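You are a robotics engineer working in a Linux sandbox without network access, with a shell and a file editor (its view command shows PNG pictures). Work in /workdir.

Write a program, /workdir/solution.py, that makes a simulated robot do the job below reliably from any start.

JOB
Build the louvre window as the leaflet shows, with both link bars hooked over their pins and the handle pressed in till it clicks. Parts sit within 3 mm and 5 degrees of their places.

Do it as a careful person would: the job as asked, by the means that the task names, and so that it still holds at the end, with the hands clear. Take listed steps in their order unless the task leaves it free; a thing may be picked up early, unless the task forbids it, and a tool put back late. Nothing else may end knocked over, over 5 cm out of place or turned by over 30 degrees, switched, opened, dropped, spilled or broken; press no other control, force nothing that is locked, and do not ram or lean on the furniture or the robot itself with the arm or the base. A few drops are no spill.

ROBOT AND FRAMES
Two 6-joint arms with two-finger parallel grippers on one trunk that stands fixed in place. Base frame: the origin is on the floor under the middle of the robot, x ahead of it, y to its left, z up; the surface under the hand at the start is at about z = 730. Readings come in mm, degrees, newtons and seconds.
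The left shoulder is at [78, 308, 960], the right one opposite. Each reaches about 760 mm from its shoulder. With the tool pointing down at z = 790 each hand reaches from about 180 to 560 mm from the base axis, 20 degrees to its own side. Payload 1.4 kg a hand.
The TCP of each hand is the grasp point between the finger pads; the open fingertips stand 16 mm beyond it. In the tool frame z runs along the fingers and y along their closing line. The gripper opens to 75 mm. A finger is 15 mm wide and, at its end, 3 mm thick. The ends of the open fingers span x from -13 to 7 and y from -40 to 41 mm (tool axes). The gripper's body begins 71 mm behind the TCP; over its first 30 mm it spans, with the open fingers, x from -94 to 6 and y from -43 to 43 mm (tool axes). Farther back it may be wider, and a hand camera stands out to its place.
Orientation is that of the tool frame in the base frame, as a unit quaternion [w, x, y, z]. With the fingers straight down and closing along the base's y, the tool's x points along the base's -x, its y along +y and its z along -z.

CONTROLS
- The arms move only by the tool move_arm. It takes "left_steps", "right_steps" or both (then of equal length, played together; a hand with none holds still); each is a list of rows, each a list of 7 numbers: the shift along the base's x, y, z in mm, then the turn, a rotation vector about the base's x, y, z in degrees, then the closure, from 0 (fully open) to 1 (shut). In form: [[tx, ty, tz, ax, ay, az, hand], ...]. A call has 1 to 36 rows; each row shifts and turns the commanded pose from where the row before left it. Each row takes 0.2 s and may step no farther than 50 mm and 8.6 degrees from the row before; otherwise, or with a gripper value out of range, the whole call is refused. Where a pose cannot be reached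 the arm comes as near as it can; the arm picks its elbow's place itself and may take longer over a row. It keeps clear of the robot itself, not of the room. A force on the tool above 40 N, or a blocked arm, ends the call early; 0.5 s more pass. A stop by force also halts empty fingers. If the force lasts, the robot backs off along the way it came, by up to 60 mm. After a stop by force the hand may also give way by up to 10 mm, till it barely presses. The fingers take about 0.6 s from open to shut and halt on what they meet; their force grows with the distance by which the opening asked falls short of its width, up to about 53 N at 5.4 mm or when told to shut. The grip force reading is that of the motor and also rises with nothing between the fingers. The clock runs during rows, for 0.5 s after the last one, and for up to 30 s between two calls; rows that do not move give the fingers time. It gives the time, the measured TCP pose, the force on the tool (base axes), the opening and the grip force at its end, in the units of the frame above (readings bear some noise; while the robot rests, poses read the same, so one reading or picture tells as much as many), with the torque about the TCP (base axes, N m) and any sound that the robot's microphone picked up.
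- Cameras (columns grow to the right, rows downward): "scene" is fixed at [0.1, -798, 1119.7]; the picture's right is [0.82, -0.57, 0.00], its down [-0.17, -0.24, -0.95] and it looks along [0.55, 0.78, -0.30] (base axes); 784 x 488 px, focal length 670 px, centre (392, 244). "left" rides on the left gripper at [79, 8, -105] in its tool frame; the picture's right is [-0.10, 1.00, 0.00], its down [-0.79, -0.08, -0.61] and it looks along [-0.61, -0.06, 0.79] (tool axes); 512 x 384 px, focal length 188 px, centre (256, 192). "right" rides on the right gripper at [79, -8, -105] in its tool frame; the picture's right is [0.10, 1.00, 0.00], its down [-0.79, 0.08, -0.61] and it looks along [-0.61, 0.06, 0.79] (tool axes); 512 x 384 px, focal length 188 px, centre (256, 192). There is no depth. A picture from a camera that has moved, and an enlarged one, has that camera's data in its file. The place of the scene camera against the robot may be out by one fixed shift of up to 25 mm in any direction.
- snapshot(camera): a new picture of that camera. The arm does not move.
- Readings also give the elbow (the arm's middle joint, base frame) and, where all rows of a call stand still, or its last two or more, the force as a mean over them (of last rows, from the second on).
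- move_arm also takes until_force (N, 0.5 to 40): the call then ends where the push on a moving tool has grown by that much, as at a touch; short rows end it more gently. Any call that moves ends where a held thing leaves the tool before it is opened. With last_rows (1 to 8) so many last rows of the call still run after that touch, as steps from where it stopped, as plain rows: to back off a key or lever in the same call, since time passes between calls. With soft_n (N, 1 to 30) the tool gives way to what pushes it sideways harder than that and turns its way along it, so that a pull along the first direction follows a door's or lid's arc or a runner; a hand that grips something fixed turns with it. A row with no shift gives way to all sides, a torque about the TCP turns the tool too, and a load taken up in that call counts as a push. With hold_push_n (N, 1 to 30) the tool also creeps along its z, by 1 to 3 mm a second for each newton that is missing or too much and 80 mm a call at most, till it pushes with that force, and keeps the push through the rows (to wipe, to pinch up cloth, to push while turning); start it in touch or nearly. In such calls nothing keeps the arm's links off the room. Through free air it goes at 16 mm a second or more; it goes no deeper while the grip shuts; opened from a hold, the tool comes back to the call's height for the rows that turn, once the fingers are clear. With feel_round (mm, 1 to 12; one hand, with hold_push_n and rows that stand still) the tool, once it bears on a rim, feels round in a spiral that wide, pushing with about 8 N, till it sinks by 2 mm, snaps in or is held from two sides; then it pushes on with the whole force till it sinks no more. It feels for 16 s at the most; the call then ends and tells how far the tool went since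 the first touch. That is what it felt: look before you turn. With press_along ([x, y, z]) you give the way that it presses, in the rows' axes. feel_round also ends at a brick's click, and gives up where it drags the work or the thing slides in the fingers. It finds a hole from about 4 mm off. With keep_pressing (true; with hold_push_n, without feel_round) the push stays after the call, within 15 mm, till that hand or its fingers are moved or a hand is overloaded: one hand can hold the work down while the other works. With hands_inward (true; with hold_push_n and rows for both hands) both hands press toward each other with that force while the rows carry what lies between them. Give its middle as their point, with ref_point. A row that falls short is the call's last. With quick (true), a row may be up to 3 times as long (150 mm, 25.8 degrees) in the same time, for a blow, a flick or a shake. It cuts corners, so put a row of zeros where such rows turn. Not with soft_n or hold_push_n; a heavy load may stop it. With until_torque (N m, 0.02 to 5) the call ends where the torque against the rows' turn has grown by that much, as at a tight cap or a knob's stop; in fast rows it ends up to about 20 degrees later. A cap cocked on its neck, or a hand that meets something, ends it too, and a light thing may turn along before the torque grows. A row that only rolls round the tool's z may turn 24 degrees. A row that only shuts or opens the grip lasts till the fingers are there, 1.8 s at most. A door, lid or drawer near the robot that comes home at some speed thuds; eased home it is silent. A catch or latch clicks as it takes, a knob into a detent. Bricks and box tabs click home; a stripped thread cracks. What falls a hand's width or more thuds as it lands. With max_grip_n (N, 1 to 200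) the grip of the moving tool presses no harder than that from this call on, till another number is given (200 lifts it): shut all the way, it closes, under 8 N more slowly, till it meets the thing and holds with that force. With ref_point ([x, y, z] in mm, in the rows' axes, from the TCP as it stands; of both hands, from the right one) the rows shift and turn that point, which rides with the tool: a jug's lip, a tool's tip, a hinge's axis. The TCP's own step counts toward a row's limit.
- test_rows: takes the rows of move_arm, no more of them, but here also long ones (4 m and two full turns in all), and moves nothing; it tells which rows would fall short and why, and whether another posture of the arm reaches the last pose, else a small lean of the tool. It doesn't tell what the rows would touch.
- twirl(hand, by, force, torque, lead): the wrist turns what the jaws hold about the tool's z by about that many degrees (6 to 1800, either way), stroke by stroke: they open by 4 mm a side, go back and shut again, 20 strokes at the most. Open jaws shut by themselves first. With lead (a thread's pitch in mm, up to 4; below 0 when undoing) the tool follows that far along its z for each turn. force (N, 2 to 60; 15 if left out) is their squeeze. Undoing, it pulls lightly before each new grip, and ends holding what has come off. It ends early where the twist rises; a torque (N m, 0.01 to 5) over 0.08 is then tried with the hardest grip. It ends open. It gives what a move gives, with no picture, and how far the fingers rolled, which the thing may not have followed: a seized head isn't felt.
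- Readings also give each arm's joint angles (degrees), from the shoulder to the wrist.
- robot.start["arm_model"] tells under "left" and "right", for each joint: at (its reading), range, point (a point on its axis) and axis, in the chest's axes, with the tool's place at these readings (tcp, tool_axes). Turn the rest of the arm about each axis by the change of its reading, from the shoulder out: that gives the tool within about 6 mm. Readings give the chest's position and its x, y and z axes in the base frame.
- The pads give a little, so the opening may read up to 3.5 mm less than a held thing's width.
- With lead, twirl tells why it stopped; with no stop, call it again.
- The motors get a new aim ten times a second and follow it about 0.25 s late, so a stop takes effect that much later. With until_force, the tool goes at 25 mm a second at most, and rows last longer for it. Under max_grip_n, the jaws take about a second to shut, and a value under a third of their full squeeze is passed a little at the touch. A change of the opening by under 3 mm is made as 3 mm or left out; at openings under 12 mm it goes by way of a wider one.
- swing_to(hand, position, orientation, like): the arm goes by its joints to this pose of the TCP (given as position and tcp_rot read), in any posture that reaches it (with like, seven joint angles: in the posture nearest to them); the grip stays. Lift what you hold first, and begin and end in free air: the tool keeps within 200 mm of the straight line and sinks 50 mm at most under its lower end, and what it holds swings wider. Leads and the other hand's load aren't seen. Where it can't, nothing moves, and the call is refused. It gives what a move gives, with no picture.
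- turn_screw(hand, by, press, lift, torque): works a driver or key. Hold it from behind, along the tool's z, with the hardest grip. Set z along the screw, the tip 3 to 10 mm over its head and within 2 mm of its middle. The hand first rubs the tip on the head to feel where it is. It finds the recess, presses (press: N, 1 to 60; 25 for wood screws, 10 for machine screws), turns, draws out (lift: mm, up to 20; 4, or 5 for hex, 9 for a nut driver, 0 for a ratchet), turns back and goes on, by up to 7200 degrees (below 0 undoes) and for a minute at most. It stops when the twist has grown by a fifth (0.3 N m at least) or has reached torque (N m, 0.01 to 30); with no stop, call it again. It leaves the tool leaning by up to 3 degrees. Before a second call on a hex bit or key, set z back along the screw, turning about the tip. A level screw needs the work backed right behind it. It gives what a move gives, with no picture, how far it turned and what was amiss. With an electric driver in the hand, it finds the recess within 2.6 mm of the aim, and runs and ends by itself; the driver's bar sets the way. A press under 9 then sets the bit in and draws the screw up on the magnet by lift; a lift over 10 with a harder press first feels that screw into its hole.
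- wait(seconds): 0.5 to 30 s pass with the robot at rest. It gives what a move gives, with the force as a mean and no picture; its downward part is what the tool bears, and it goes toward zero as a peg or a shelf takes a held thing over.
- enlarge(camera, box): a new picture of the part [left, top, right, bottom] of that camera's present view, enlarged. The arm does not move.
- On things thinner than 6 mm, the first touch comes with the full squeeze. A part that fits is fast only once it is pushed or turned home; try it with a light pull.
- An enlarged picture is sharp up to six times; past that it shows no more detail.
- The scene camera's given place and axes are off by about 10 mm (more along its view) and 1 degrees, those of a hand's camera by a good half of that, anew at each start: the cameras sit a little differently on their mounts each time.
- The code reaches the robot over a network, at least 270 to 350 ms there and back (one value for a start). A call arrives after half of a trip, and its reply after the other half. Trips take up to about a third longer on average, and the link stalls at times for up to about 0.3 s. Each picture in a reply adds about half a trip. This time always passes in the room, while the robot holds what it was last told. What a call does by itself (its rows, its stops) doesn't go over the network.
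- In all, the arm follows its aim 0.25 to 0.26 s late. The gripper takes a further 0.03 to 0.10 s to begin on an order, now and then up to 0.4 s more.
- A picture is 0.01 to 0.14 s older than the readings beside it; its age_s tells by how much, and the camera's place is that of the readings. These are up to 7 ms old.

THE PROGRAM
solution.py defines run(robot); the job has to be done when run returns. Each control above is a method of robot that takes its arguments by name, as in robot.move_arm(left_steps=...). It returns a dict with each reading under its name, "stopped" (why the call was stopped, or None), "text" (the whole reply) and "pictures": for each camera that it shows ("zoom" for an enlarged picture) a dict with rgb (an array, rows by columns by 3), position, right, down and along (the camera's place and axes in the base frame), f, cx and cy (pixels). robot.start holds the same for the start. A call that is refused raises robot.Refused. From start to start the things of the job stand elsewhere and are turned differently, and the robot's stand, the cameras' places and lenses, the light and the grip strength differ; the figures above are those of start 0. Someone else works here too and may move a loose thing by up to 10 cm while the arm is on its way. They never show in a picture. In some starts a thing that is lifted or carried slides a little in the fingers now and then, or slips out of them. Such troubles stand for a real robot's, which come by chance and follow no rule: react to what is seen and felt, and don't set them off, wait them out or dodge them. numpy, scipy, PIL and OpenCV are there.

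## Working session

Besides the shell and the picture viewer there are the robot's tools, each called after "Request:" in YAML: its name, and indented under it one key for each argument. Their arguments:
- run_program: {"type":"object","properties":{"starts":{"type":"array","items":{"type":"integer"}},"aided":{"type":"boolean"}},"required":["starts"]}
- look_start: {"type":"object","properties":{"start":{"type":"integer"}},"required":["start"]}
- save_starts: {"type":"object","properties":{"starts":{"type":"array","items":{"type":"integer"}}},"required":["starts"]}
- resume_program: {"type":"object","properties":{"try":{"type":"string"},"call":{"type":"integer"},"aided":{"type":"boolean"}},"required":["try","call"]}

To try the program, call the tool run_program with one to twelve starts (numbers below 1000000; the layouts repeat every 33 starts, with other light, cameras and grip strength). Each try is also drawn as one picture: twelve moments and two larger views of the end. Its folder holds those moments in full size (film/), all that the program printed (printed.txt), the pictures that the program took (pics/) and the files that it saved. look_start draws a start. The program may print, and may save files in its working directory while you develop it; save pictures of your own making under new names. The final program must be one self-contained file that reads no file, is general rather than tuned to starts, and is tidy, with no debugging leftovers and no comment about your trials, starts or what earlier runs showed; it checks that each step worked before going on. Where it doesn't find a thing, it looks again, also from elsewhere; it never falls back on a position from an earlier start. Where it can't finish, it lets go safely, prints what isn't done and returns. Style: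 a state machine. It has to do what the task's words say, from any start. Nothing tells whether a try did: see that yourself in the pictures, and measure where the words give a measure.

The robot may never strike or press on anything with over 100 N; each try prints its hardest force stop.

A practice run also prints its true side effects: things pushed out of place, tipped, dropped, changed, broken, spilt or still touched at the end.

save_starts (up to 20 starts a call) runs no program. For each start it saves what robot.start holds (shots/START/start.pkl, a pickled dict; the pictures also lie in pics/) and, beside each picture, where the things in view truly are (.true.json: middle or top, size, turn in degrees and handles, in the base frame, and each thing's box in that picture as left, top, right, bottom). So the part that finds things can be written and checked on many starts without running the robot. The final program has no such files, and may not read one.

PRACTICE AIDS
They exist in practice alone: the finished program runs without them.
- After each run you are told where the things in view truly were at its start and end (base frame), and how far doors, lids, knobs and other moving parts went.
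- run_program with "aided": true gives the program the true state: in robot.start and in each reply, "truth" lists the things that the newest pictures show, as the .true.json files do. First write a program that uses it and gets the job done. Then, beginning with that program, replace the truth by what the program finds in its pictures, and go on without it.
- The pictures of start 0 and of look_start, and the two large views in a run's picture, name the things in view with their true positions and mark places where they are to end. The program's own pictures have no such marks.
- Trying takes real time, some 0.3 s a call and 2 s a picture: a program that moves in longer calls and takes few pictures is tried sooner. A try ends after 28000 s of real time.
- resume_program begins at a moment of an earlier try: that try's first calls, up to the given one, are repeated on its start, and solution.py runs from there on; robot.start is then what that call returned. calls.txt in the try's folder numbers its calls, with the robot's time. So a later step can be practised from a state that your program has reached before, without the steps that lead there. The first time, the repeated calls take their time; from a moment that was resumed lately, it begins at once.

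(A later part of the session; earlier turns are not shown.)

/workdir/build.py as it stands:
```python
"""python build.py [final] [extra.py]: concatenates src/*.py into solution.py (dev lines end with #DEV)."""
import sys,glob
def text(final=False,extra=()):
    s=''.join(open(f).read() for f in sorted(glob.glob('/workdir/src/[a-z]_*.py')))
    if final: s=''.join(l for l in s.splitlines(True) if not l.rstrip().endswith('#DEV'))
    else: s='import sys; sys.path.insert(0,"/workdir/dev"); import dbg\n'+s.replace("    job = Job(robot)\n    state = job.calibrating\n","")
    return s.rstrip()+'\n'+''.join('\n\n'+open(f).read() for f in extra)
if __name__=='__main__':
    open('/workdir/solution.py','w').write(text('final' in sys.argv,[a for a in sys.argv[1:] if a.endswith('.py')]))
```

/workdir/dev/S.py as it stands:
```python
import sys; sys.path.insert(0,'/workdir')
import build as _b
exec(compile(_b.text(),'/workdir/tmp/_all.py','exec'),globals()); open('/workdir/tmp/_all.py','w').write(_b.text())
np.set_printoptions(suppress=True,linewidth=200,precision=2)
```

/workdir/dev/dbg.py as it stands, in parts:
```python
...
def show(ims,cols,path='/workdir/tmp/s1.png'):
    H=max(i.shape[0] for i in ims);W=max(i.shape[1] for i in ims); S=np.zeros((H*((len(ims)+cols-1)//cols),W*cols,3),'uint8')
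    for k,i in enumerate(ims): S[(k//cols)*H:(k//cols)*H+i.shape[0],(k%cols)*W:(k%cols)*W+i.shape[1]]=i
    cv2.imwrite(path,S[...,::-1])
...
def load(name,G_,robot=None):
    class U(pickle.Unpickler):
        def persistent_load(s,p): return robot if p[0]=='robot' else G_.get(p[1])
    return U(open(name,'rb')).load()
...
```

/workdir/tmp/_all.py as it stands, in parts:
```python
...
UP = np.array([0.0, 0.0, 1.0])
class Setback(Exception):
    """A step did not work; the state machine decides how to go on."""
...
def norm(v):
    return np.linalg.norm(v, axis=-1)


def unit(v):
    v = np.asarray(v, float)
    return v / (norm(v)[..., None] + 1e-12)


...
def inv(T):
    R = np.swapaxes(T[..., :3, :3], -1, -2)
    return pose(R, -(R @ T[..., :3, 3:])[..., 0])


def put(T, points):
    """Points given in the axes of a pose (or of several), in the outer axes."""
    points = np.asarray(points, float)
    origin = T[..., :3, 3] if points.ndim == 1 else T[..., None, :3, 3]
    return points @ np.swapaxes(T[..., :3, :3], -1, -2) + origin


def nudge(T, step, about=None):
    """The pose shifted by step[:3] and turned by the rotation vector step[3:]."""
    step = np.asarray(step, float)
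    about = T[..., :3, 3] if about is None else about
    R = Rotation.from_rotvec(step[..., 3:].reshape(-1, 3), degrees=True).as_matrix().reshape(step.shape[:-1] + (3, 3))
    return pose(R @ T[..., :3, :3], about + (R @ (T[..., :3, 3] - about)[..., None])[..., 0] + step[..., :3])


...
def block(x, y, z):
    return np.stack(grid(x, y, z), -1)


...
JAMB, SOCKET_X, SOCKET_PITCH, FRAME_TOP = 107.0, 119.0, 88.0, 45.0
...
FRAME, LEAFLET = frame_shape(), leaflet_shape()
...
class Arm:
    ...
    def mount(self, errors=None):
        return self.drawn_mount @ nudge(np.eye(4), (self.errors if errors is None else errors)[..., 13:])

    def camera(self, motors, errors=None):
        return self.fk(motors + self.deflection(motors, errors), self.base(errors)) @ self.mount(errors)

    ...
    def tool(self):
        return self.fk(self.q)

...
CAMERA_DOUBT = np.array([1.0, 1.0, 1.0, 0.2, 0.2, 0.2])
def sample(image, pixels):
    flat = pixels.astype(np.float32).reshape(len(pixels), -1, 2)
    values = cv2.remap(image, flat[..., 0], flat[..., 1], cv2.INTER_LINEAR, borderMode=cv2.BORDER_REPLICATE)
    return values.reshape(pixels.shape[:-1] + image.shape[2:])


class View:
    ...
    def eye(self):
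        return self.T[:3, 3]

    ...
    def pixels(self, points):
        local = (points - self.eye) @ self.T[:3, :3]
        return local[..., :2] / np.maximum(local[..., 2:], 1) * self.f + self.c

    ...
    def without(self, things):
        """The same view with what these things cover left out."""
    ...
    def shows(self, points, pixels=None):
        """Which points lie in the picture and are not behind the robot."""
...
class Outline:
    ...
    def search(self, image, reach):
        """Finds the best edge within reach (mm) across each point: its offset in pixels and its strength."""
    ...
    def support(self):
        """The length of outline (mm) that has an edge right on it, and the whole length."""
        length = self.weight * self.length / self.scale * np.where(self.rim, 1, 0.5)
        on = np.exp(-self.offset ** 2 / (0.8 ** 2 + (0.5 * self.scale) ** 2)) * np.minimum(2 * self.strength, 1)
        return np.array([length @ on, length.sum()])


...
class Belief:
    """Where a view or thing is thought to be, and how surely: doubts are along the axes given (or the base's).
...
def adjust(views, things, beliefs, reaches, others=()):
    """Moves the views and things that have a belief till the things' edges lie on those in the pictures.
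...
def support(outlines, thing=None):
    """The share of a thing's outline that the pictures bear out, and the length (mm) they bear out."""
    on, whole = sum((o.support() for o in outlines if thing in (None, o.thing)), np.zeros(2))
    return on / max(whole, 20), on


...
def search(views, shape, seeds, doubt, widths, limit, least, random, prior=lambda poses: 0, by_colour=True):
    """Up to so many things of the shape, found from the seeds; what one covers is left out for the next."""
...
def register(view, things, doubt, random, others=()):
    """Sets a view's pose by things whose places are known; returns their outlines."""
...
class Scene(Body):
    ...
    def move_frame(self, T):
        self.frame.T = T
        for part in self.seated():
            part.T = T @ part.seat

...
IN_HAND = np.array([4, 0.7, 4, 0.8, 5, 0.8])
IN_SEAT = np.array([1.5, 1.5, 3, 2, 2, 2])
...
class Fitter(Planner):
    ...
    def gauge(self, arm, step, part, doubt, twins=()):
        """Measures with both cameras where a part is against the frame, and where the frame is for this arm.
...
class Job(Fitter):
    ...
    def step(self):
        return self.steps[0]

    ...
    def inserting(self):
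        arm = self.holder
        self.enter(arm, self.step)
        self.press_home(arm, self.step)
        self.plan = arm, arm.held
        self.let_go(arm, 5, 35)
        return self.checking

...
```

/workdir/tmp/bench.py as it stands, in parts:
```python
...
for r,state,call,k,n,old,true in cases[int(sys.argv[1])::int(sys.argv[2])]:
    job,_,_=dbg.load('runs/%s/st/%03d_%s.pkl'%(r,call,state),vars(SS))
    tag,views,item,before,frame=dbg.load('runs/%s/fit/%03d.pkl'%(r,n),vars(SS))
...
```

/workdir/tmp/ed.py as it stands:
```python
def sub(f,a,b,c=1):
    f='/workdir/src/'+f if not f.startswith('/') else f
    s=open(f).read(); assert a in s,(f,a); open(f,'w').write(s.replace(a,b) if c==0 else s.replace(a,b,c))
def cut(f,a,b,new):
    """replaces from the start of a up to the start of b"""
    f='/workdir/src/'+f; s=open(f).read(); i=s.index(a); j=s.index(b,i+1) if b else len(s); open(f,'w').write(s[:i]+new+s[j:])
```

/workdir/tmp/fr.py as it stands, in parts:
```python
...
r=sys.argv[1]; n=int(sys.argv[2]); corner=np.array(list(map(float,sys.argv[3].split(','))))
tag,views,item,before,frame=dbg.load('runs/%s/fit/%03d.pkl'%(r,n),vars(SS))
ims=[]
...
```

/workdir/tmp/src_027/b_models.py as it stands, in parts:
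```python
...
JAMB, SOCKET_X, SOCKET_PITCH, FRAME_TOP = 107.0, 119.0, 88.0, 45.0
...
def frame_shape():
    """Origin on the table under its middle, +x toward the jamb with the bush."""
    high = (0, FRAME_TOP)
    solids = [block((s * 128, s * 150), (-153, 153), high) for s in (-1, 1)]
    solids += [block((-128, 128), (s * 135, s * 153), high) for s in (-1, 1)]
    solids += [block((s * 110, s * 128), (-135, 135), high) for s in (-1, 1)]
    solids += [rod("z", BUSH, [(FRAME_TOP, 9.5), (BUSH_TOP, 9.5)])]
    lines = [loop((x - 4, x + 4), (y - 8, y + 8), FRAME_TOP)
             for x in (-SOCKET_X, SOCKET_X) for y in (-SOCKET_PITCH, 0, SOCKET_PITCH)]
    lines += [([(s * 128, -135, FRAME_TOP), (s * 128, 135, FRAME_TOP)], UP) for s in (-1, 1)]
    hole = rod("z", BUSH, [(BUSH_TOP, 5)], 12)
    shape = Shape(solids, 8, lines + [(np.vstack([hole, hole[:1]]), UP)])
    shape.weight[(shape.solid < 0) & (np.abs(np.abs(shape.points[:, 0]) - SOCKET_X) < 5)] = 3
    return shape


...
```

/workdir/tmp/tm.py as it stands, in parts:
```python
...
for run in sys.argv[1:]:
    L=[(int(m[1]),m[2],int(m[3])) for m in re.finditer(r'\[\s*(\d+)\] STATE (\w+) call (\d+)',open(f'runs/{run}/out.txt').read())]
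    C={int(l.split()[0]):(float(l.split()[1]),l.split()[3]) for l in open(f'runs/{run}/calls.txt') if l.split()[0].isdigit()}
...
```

```bash
cd /workdir; s(){ sed -n "$2p" runs/$1/out.txt | sed 's/\[ */[/g; s/  */ /g; s/array(//g' | cut -c1-${W:-165}; }; s 027_start82 108,127 | grep -v move; cd runs; python ../tmp/sheet.py ../tmp/s1.png 3 027_start82/fit/017_0.jpg 027_start82/fit/018_0.jpg 027_start82/fit/020_0.jpg 027_start82/fit/022_0.jpg 027_start82/fit/022_1.jpg 027_start59/fit/054_0.jpg; cat ../tmp/sheet.py
```

```text
[416] match [292]
[416] FIT 8 frame right 0.47 713 [-44.1 20.2 7.1 -2.5 -4.9 -5.4] 
[422] FIT 9 part [68.] 0.68 588 [4.5 -0.4 -10.8 -0.2 -4.2 0.6] | in frame [-98.4 81.8 98.2] true [-98.5 86.3 98. ] tilt 2 yaw -180.0
[423] FIT 10 gauge 0.69 618 [4.6 -0.6 -10.1 0. -4. 1. ] | in frame [-98.5 82. 98.8] true [-98.5 86.3 98. ] tilt 2 yaw -180.0
[444] FIT 11 frame left 0.72 968 [-1.9 -0.2 -0.4 0.1 -0.4 0.1] 
[444] match [511]
[445] FIT 12 frame left 0.72 967 [-2. -0.1 -0.2 0.1 -0.4 0. ] 
[452] FIT 13 frame right 0.67 988 [0.6 -11.9 0.4 0.4 -2.4 0.9] 
[453] match [315]
[454] FIT 14 frame right 0.67 986 [0.3 -11.9 -0. 0.4 -2.5 0.9] 
[462] FIT 15 part [66.] 0.66 578 [2.1 0.1 -1.3 0.2 -0.1 0.4] | in frame [-106.2 87.8 78.1] true [-106.6 92.2 79. ] tilt 1 yaw -180.0
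[463] FIT 16 gauge 0.68 596 [2.9 -0.2 -1.9 0.4 0.3 0.7] | in frame [-106.9 88.2 77.5] true [-106.6 92.2 79. ] tilt 1 yaw -180.0
[463] change [1.7 0.3 -1.3] now [0.2 0.2 27.6]
[463] STATE inserting call 69 step 0
import sys
from PIL import Image, ImageDraw
def sheet(paths,out,cols=2,w=None,labels=None):
    ims=[Image.open(p).convert('RGB') for p in paths]
    if w: ims=[i.resize((w,int(i.height*w/i.width)),Image.LANCZOS) for i in ims]
    W=max(i.width for i in ims);H=max(i.height for i in ims)
    rows=(len(ims)+cols-1)//cols
    S=Image.new('RGB',(W*cols,H*rows))
    for k,i in enumerate(ims):
        d=ImageDraw.Draw(i); d.text((4,4),labels[k] if labels else paths[k][-30:],fill=(255,255,0))
        S.paste(i,((k%cols)*W,(k//cols)*H))
    S.save(out)
if __name__=='__main__':
    sheet(sys.argv[3:],sys.argv[1],int(sys.argv[2]))
```

View /workdir/tmp/s1.png

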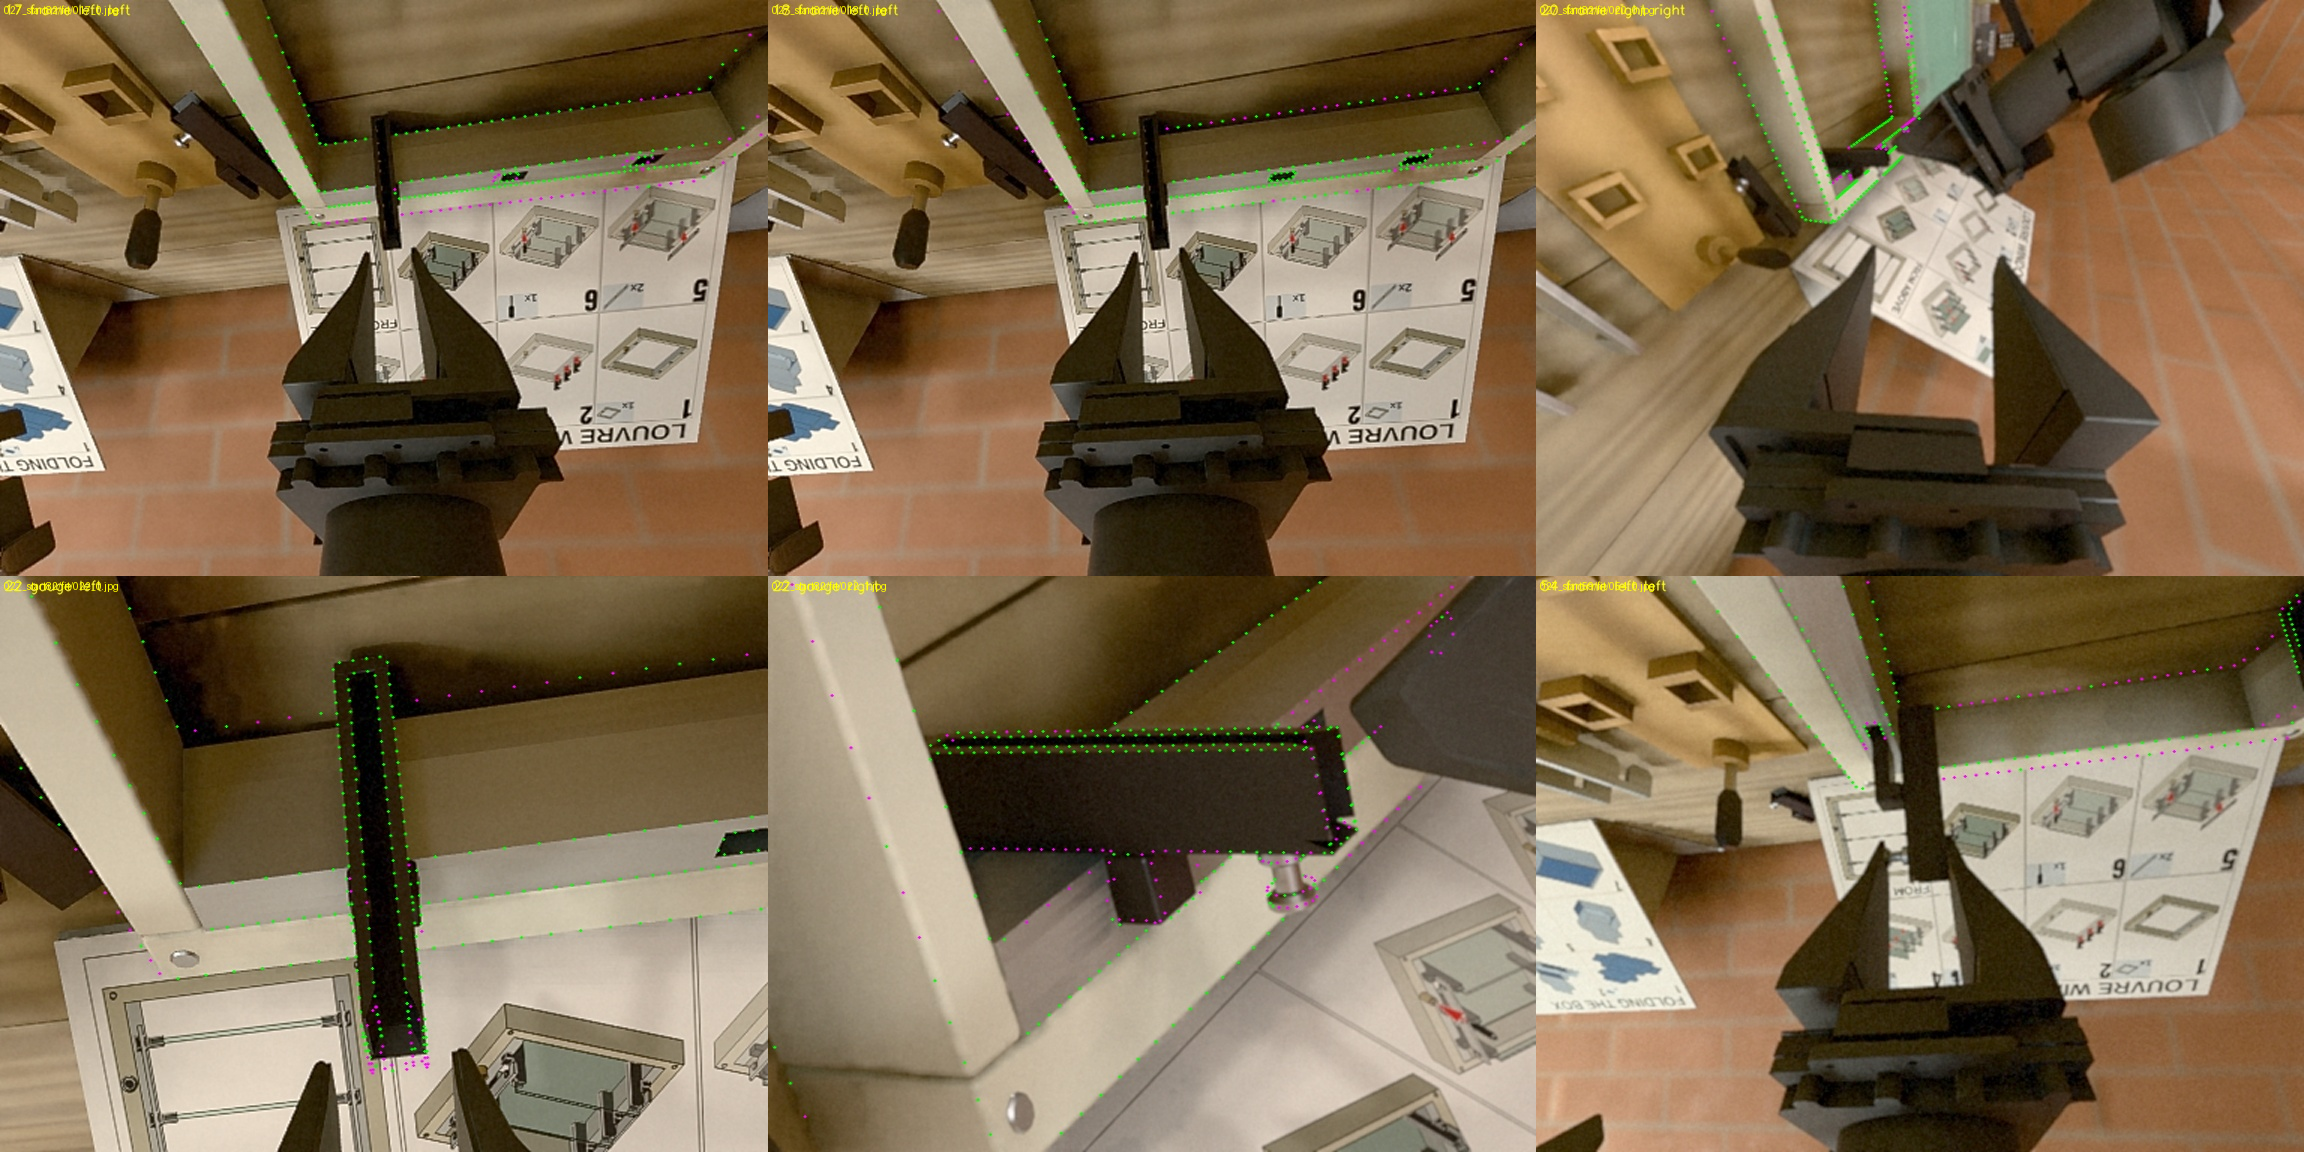

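```bash
cd /workdir/runs; python ../tmp/sheet.py ../tmp/s1.png 2 027_start82/fit/012_0.jpg 027_start82/fit/014_0.jpg 027_start82/fit/016_0.jpg 027_start82/fit/016_1.jpg; cd ..; grep -h "FIT.* gauge" runs/027*/out.txt | python -c "
import sys,re,numpy as np
E=[]
for l in sys.stdin:
    m=re.search(r'in frame \[(.*?)\] true \[(.*?)\]',l)
    if m: E.append(np.array(m[1].split(),float)-np.array(m[2].split(),float))
E=np.array(E); print(len(E),E.mean(0),E.std(0)); print(np.sort(np.abs(E).max(1))[::-1][:25].round(1))"
```

```text
93 [0.09462366 0.1688172  0.30752688] [0.67351838 1.12651127 0.55459693]
[4.3 4.  3.1 2.3 2.  1.9 1.7 1.7 1.7 1.6 1.6 1.6 1.5 1.5 1.5 1.5 1.5 1.4
 1.4 1.4 1.4 1.4 1.3 1.3 1.3]
```

View /workdir/tmp/s1.png

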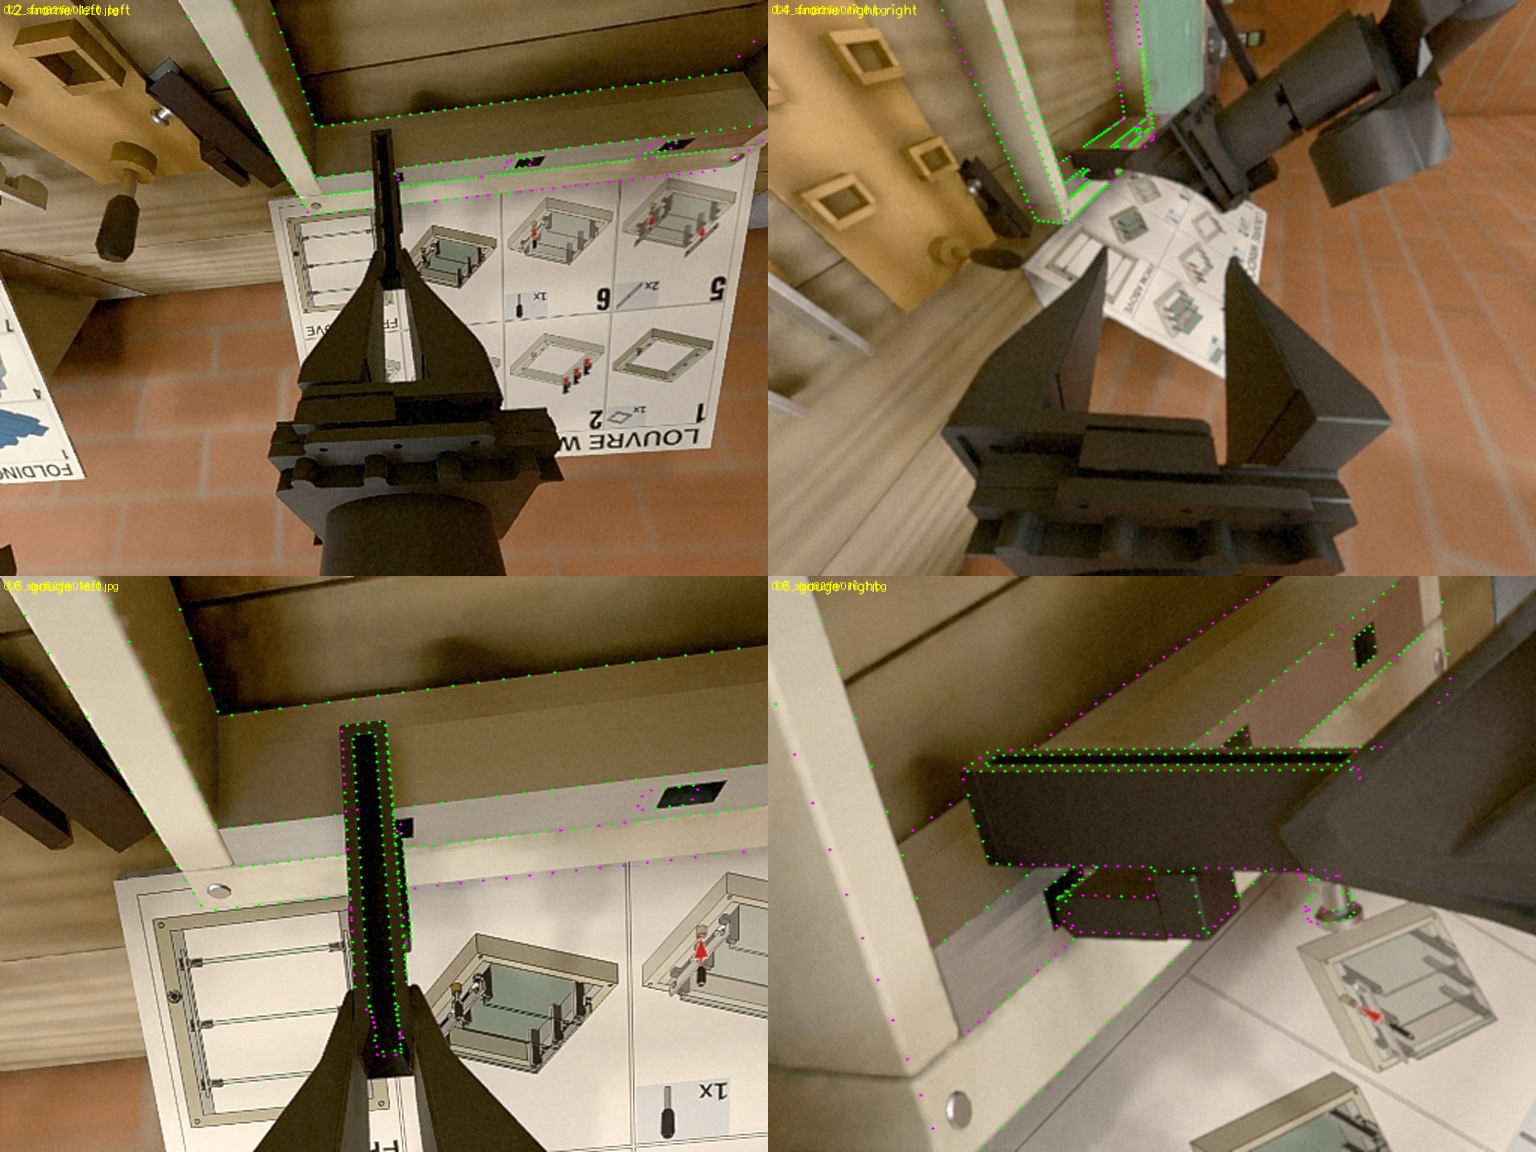

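```bash
cd /workdir; cat dev/ortho.py; cat > tmp/v3.py <<'E'
import sys; sys.path.insert(0,'dev')
from S import *
import S as SS
dbg.G=vars(SS)
things,frame,tray,arms,V,cal=dbg.load('tmp/sv_027_start82.pkl',vars(SS))
def ortho(v,T,z=45,xr=(-165,-85),yr=(-165,165),s=5):
    x,y=np.meshgrid(np.arange(*xr,1/s),np.arange(*yr,1/s),indexing='ij')
    P=put(T,np.c_[x.ravel(),y.ravel(),0*x.ravel()+z]); px=v.pixels(P).reshape(x.shape+(2,)).astype('float32')
    im=cv2.remap(v.rgb,px[...,0],px[...,1],cv2.INTER_CUBIC); im=(255*(im/255)**.7).astype('uint8')
    for yy in (-153,-135,-96,-80,-8,8,80,96,135,153):
        for k in range(0,im.shape[0],12): im[k:k+4,int((yy-yr[0])*s)]=(0,255,0)
    for xx in (-150,-128,-123,-115,-110):
        for k in range(0,im.shape[1],12): im[int((xx-xr[0])*s),k:k+3]=(0,255,0)
    return im
ims=[]
for k in (5,7):
    v=V[k]; v.T=v.arm.camera(v.motors); print(support(register(v,[frame],4*CAMERA_DOUBT,np.random.default_rng(0)))); ims.append(ortho(v,frame.T))
for n in (12,):
    tag,views,item,before,_=dbg.load('runs/027_start82/fit/%03d.pkl'%n,vars(SS))
    job=dbg.load('runs/027_start82/st/069_inserting.pkl',vars(SS))[0]
    tag,cl,part,before,fr=dbg.load('runs/027_start82/fit/016.pkl',vars(SS))
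    W=dbg.load('runs/027_start82/fit/016_w.pkl',vars(SS))
    ims.append(ortho(W[0],fr.T))
dbg.show(ims,1)
E
python tmp/v3.py
```

```text
import numpy as np, cv2
def ortho(G,v,o,ex,ey,ra,rb,R=3,step=10,gam=.7,text=''):
    a,b=np.meshgrid(np.arange(ra[0],ra[1],1/R),np.arange(rb[1],rb[0],-1/R))
    P=np.array(o,float)+a[...,None]*np.array(ex,float)+b[...,None]*np.array(ey,float)
    px=v.pixels(P); im=cv2.remap(v.rgb,px[...,0].astype('f4'),px[...,1].astype('f4'),cv2.INTER_CUBIC)
    im=(255*(im/255.)**gam).astype('uint8'); ov=im.copy()
    for t in range(int(np.ceil(ra[0]/step))*step,int(ra[1]),step):
        x=int(round((t-ra[0])*R)); cv2.line(ov,(x,0),(x,len(im)),(255,0,0) if t%(5*step)==0 else (0,0,255),1)
    for t in range(int(np.ceil(rb[0]/step))*step,int(rb[1]),step):
        y=int(round((rb[1]-t)*R)); cv2.line(ov,(0,y),(im.shape[1],y),(255,0,0) if t%(5*step)==0 else (0,0,255),1)
    im=cv2.addWeighted(im,.75,ov,.25,0)
    for t in range(int(np.ceil(ra[0]/step/5))*step*5,int(ra[1]),step*5): cv2.putText(im,str(t),(int((t-ra[0])*R)+2,len(im)-4),0,.4,(255,255,0),1)
    for t in range(int(np.ceil(rb[0]/step/5))*step*5,int(rb[1]),step*5): cv2.putText(im,str(t),(2,int((rb[1]-t)*R)-2),0,.4,(255,255,0),1)
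    cv2.putText(im,text,(40,14),0,.5,(255,255,255),1); return im
(np.float64(0.8783041474324047), np.float64(3003.286738632859))
(np.float64(0.796148006254817), np.float64(2698.2933914985488))
```

View /workdir/tmp/s1.png

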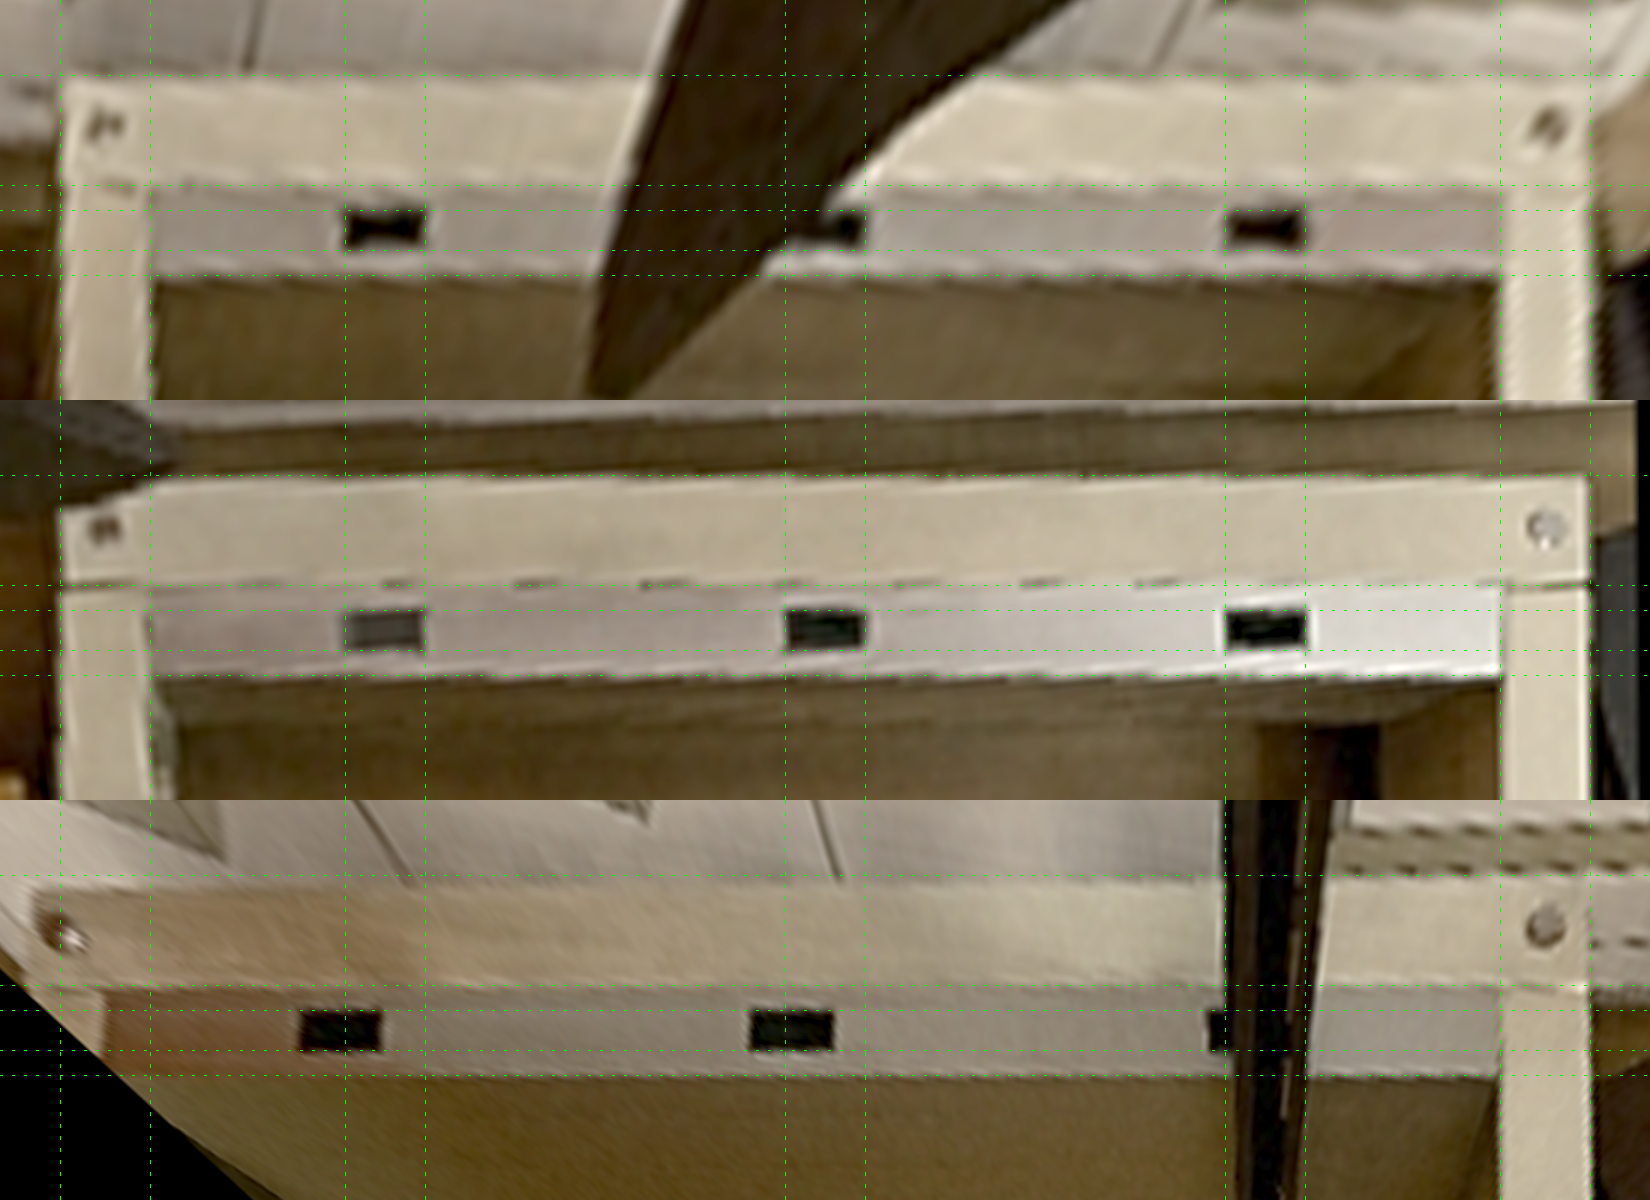

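```bash
cd /workdir; cat > tmp/v4.py <<'E'
import sys; sys.path.insert(0,'dev')
from S import *
import S as SS, ortho
dbg.G=vars(SS)
things,frame,tray,arms,V,cal=dbg.load('tmp/sv_027_start82.pkl',vars(SS))
FRAME.weight[FRAME.points[:,2]<40]=0
ims=[]
for k in (1,3,5,7,12,17,2,4,6):
    v=V[k]; v.T=v.arm.camera(v.motors); s=support(register(v,[frame],4*CAMERA_DOUBT,np.random.default_rng(0))); e=put(inv(frame.T),v.eye); print(k,s,e)
    v.T=inv(frame.T)@v.T
    for o,ex,ok in (((-110,0,0),(0,1,0),e[0]>40),((110,0,0),(0,1,0),e[0]<-40),((0,135,0),(1,0,0),e[1]<-40),((0,-135,0),(1,0,0),e[1]>40)):
        if ok: ims.append(ortho.ortho(0,v,o,ex,(0,0,1),(-140,140),(-15,55),R=3,text='%d %s'%(k,o)))
dbg.show(ims[:12],2)
E
python tmp/v4.py
```

```text
1 (np.float64(0.9067600534067292), np.float64(2011.4085764180415)) [  62.35 -240.28  345.28]
3 (np.float64(0.8437835724520828), np.float64(1861.391557022249)) [  68.69 -260.34  323.88]
5 (np.float64(0.9315883104914179), np.float64(2119.507534012915)) [ 151.02 -186.03  356.47]
7 (np.float64(0.9124824087321484), np.float64(2211.6328720355477)) [-18.52 -90.01 404.63]
12 (np.float64(0.9487086267007973), np.float64(2162.153894564027)) [ 111.02 -244.73  460.56]
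17 (np.float64(0.8508028384957326), np.float64(1979.2948316267903)) [336.4 -99.  278. ]
2 (np.float64(0.8739619341115732), np.float64(1907.8714839213922)) [-18.54 287.71 287.6 ]
4 (np.float64(0.872919797545459), np.float64(2005.4808069506937)) [154.83 203.79 354.07]
6 (np.float64(0.9023636108664551), np.float64(2080.2975607876765)) [ 56.84 146.01 390.23]
```

View /workdir/tmp/s1.png

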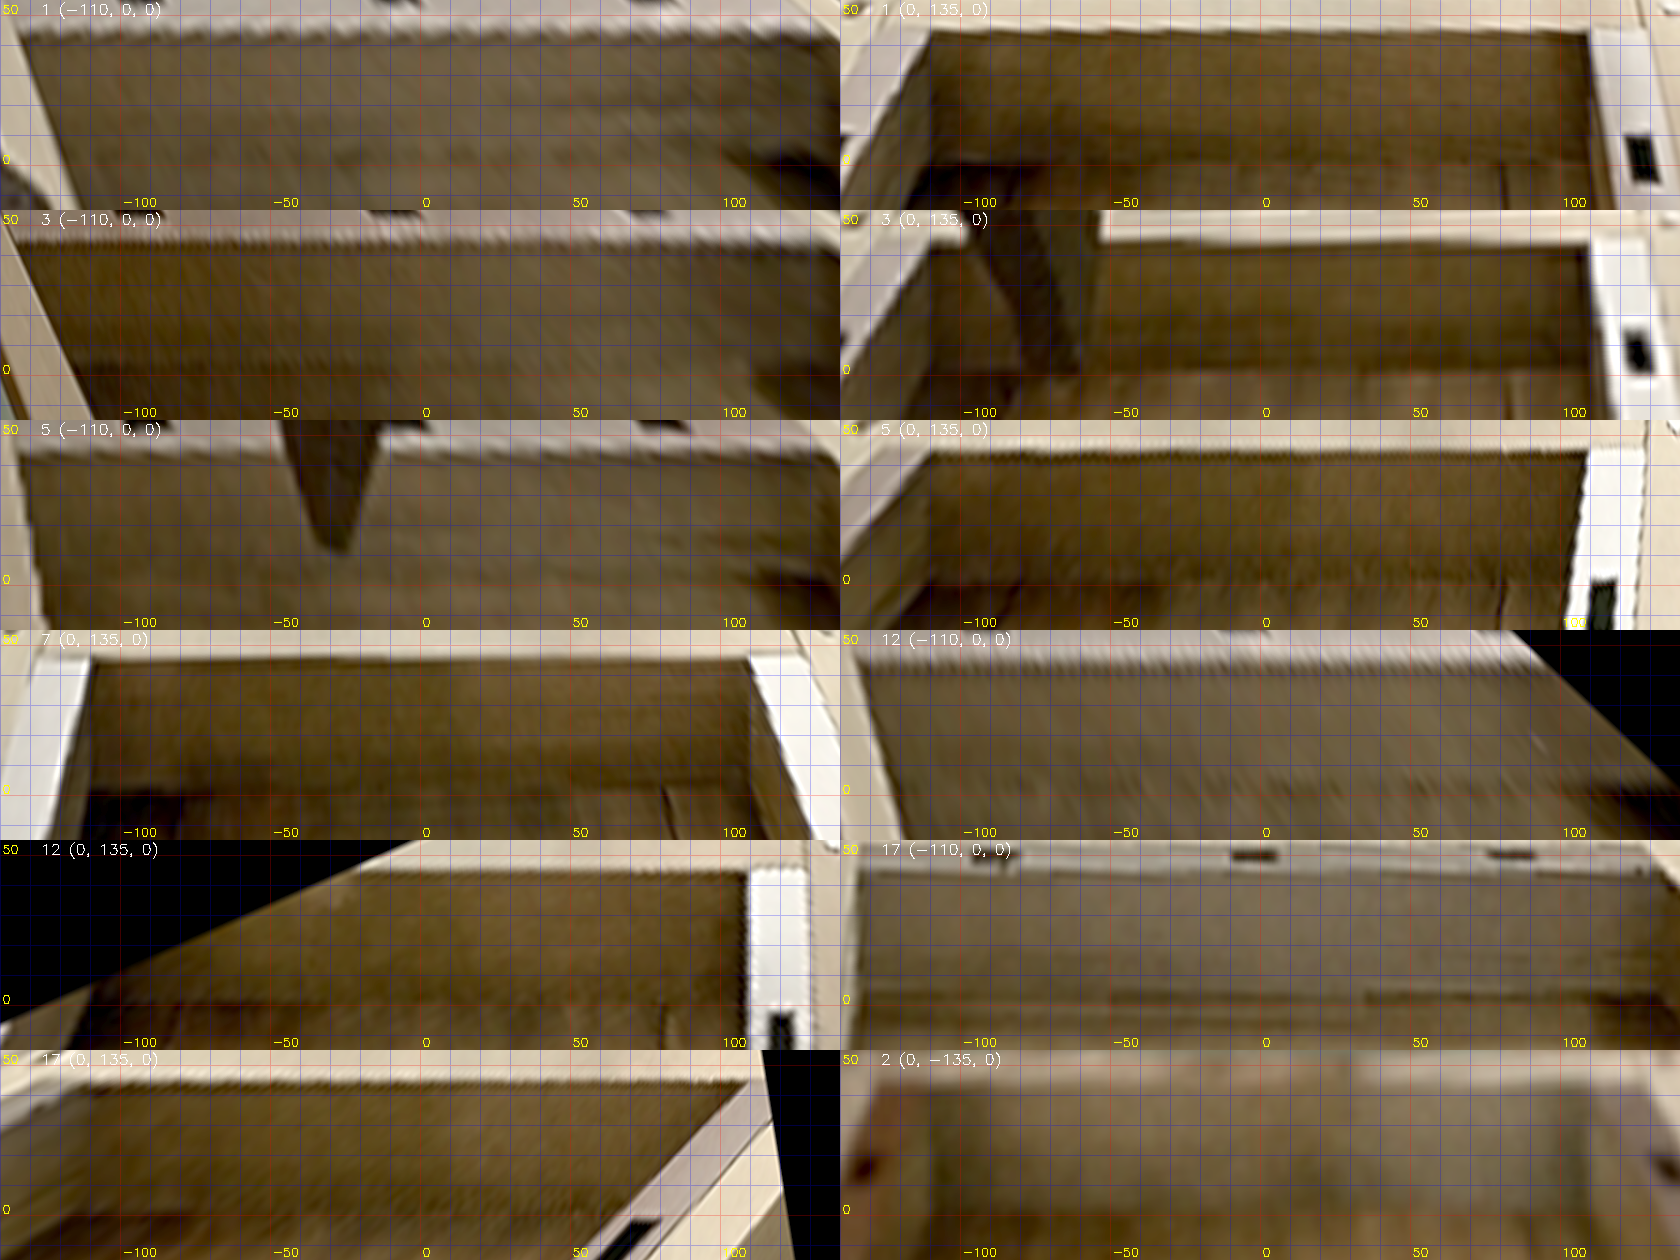

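```bash
cd /workdir; cat > tmp/v5.py <<'E'
import sys,glob; sys.path.insert(0,'dev')
from S import *
import S as SS
dbg.G=vars(SS)
FRAME.weight[FRAME.points[:,2]<40]=0
FRAME.weight[(FRAME.solid < 0) & (np.abs(np.abs(FRAME.points[:, 0]) - SOCKET_X) < 5)] = 6
rows={}
zs=np.arange(-12,56,.25)
for f in sorted(glob.glob('runs/027*/fit/*_w.pkl'))[::2]:
    tag,cl,part,before,fr=dbg.load(f.replace('_w',''),vars(SS)); W=dbg.load(f,vars(SS))
    for v in W:
        v=v.without([part]); o=adjust([v],[fr],[Belief(v,8*CAMERA_DOUBT)],(2,2,1.5,1.5,1,1)); s=support(o)
        if s[0]<.8 or s[1]<1000: continue
        e=put(inv(fr.T),v.eye)
        for name,o,ex,n in (('strip',(-110,0,0),(0,1,0),(1,0,0)),('strip',(110,0,0),(0,1,0),(-1,0,0)),('rail',(0,135,0),(1,0,0),(0,-1,0)),('rail',(0,-135,0),(1,0,0),(0,1,0)),('out',(150,0,0),(0,1,0),(1,0,0)),('out',(-150,0,0),(0,1,0),(-1,0,0)),('outrail',(0,153,0),(1,0,0),(0,1,0)),('outrail',(0,-153,0),(1,0,0),(0,-1,0))):
            d=e-o
            if unit(d)@n<.4: continue
            P=put(fr.T,np.array(o,float)+np.arange(-100,100,2.)[:,None,None]*np.array(ex)+zs[None,:,None]*UP)
            ok=v.shows(P).all(1)
            if ok.sum()<40: continue
            im=np.sqrt(sample(v.image,v.pixels(P[ok]))+4); g=np.median(norm(im[:,4:]-im[:,:-4]),0); z=zs[2:-2]
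            lo=z<14; hi=z>36
            rows.setdefault(name,[]).append((z[lo][g[lo].argmax()],g[lo].max(),z[hi][g[hi].argmax()],g[hi].max(),norm(d),np.degrees(np.arcsin(unit(d)@n))))
for k,r in rows.items():
    r=np.array(r); print(k,len(r)); 
    m=r[:,1]>.35; print(' bottom',np.percentile(r[m,0],[10,25,50,75,90]),m.sum(),' top',np.percentile(r[:,2],[10,25,50,75,90]))
    for a,b in ((20,35),(35,50),(50,90)):
        q=m&(r[:,5]>a)&(r[:,5]<b)
        if q.any(): print('   angle',a,q.sum(),np.median(r[q,0]))
E
python tmp/v5.py
```

```text
rail 21
 bottom [-2.38  1.06  1.75  2.81  3.7 ] 14  top [44.25 44.5  44.75 45.   45.25]
   angle 20 5 2.25
   angle 35 3 1.25
   angle 50 6 1.5
strip 5
 bottom [-4.92  0.81  4.12  4.25  4.25] 4  top [43.95 44.25 44.5  55.   55.  ]
   angle 20 2 -2.25
   angle 50 2 4.125
outrail 5
 bottom [2.55 3.   3.   3.   3.  ] 5  top [44.75 44.75 44.75 45.   45.  ]
   angle 20 5 3.0
```

```bash
cd /workdir; cat > tmp/rg.py <<'E'
"""replays gauges: rg.py PART NPARTS [python code for variant]"""
import sys,glob,re,time; sys.path.insert(0,'dev')
from S import *
import S as SS
dbg.G=vars(SS); dbg.log=lambda *a:None
if len(sys.argv)>3: exec(sys.argv[3])
cases=[]
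for run in sorted(glob.glob('runs/027_*'))+sorted(glob.glob('runs/028_*')):
    st=None; nth=0
    for l in open(run+'/out.txt'):
        m=re.search(r'STATE (\w+) call (\d+)',l)
        if m: st='%s/st/%03d_%s.pkl'%(run,int(m[2]),m[1]); nth=0
        m=re.search(r'FIT (\d+) gauge.*in frame \[(.*?)\] true \[(.*?)\]',l)
        if m:
            nth+=1
            if nth==2 or 'checking' in st or '82' in run: cases.append((run,int(m[1]),st,np.array(m[2].split(),float),np.array(m[3].split(),float),nth))
shares=[]
def fit(tag,outlines,item,*a):
    if tag.startswith('frame'): shares.append('%.2f/%d'%support(outlines))
dbg.fit=fit
for run,n,st,old,true,nth in cases[int(sys.argv[1])::int(sys.argv[2])]:
    J=dbg.load(st,vars(SS))[0]; tag,cl,p,guess,fr=dbg.load('%s/fit/%03d.pkl'%(run,n),vars(SS)); W=dbg.load('%s/fit/%03d_w.pkl'%(run,n),vars(SS))
    arm=J.holder or J.plan[0]; part=arm.held or J.plan[1]; J.move_frame(fr.T); shares.clear()
    for v in W+cl:
        v.arm=getattr(J,v.arm.side); v.arm.motors=v.motors; v.T=v.T_read; v.masks={}
    def look(a,points=None,margin=0):
        c=[v for v in (W if points is None else cl) if v.arm is a]
        if not c: raise Setback('no view')
        return c[0]
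    J.look=look; t=time.time()
    if arm.held: arm.grip=inv(W[0].T@inv(arm.mount()))@guess if 0 else inv(cl[0].T_read@inv(arm.mount()))@nudge(np.eye(4),np.zeros(6))@(cl[0].T_read@inv(dbg.load('%s/fit/%03d.pkl'%(run,n),vars(SS))[1][0].T)@guess); part.T=arm.tool@arm.grip
    else: part.T=J.frame.T@J.step.seat
    try:
        if len(W)<2: J.frame_view=lambda a,l,f=J.frame_view: f(a,l) if a is arm else None
        s=J.gauge(arm,J.step,part,(IN_HAND/(1 if nth==1 else 2)) if arm.held else IN_SEAT)
        print('R',run[-3:],n,J.step.kind.name[:4],'%.2f'%s,'old',(old-true).round(1),'new',(put(inv(J.frame.T),part.centre)-true).round(1),*shares,'%.0fs'%(time.time()-t),flush=True)
    except Setback as e: print('X',run[-3:],n,e,*shares)
E
cat > tmp/rg.sh <<'E'
#!/bin/bash
cd /workdir; export OMP_NUM_THREADS=1 OPENBLAS_NUM_THREADS=1
python tmp/rg.py 0 ${N:-2} "$1" > tmp/g0.txt 2>&1 & python tmp/rg.py 1 ${N:-2} "$1" > tmp/g1.txt 2>&1; wait
cat tmp/g0.txt tmp/g1.txt | python -c "
import sys,re,numpy as np
O=[];N=[];S=[];R=0
for l in sys.stdin:
    m=re.search(r'old \[(.*?)\] new \[(.*?)\]',l)
    if not m: print(l.strip()[:150]); continue
    O.append(np.array(m[1].split(),float)); N.append(np.array(m[2].split(),float)); s=[float(x) for x in re.findall(r'(\d\.\d\d)/',l)]; S+=s
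    if max(abs(O[-1]).max(),abs(N[-1]).max())>1.9: print(re.sub(' +',' ',l.strip()))
for E in (O,N): E=np.array(E); print(len(E),E.mean(0).round(2),E.std(0).round(2))
print(len(S),np.percentile(S,[0,5,10,25,50,75]).round(2))"
E
chmod +x tmp/rg.sh; python - <<'E'
import sys; sys.path.insert(0,'tmp')
from ed import *
sub('b_models.py','''    high = (0, FRAME_TOP)
    solids = [block((s * 128, s * 150), (-153, 153), high) for s in (-1, 1)]
    solids += [block((-128, 128), (s * 135, s * 153), high) for s in (-1, 1)]
    solids += [block((s * 110, s * 128), (-135, 135), high) for s in (-1, 1)]
''','''    solids = [block((s * 128, s * 150), (-153, 153), (2, FRAME_TOP)) for s in (-1, 1)]
    solids += [block((-128, 128), (s * 135, s * 153), (2, FRAME_TOP)) for s in (-1, 1)]
    solids += [block((s * 110, s * 128), (-135, 135), (4, FRAME_TOP)) for s in (-1, 1)]
''')
sub('b_models.py','''SOCKET_X) < 5)] = 3
''','''SOCKET_X) < 5)] = 4
    shape.weight[shape.points[:, 2] < 5] = 0.4
''')
E
time tmp/rg.sh ""
```

```text
R t59 17 clip 0.84 old [1.3 2.3 0.1] new [ 1.2 2.3 -0.1] 0.71/777 0.72/789 0.88/1489 3s
R t82 10 clip 0.82 old [ 0. -4.3 0.8] new [1.1 0. 1.2] 0.86/985 0.80/936 2s
R t82 22 clip 0.82 old [2. 0. 3.1] new [0.6 0. 1.4] 0.83/973 0.75/825 2s
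R t82 16 clip 0.81 old [-0.3 -4. -1.5] new [1. 0.3 0.7] 0.82/909 0.76/901 2s
R t86 223 hand 0.83 old [0.7 2. 1. ] new [0.6 2. 0.9] 0.76/1777 0.72/1701 7s
66 [0.15 0.1  0.3 ] [0.68 1.19 0.58]
66 [0.14 0.24 0.27] [0.67 0.9  0.44]
155 [0.21 0.53 0.64 0.71 0.76 0.8 ]
real	2m46.061s
user	5m10.392s
sys	0m6.706s
```

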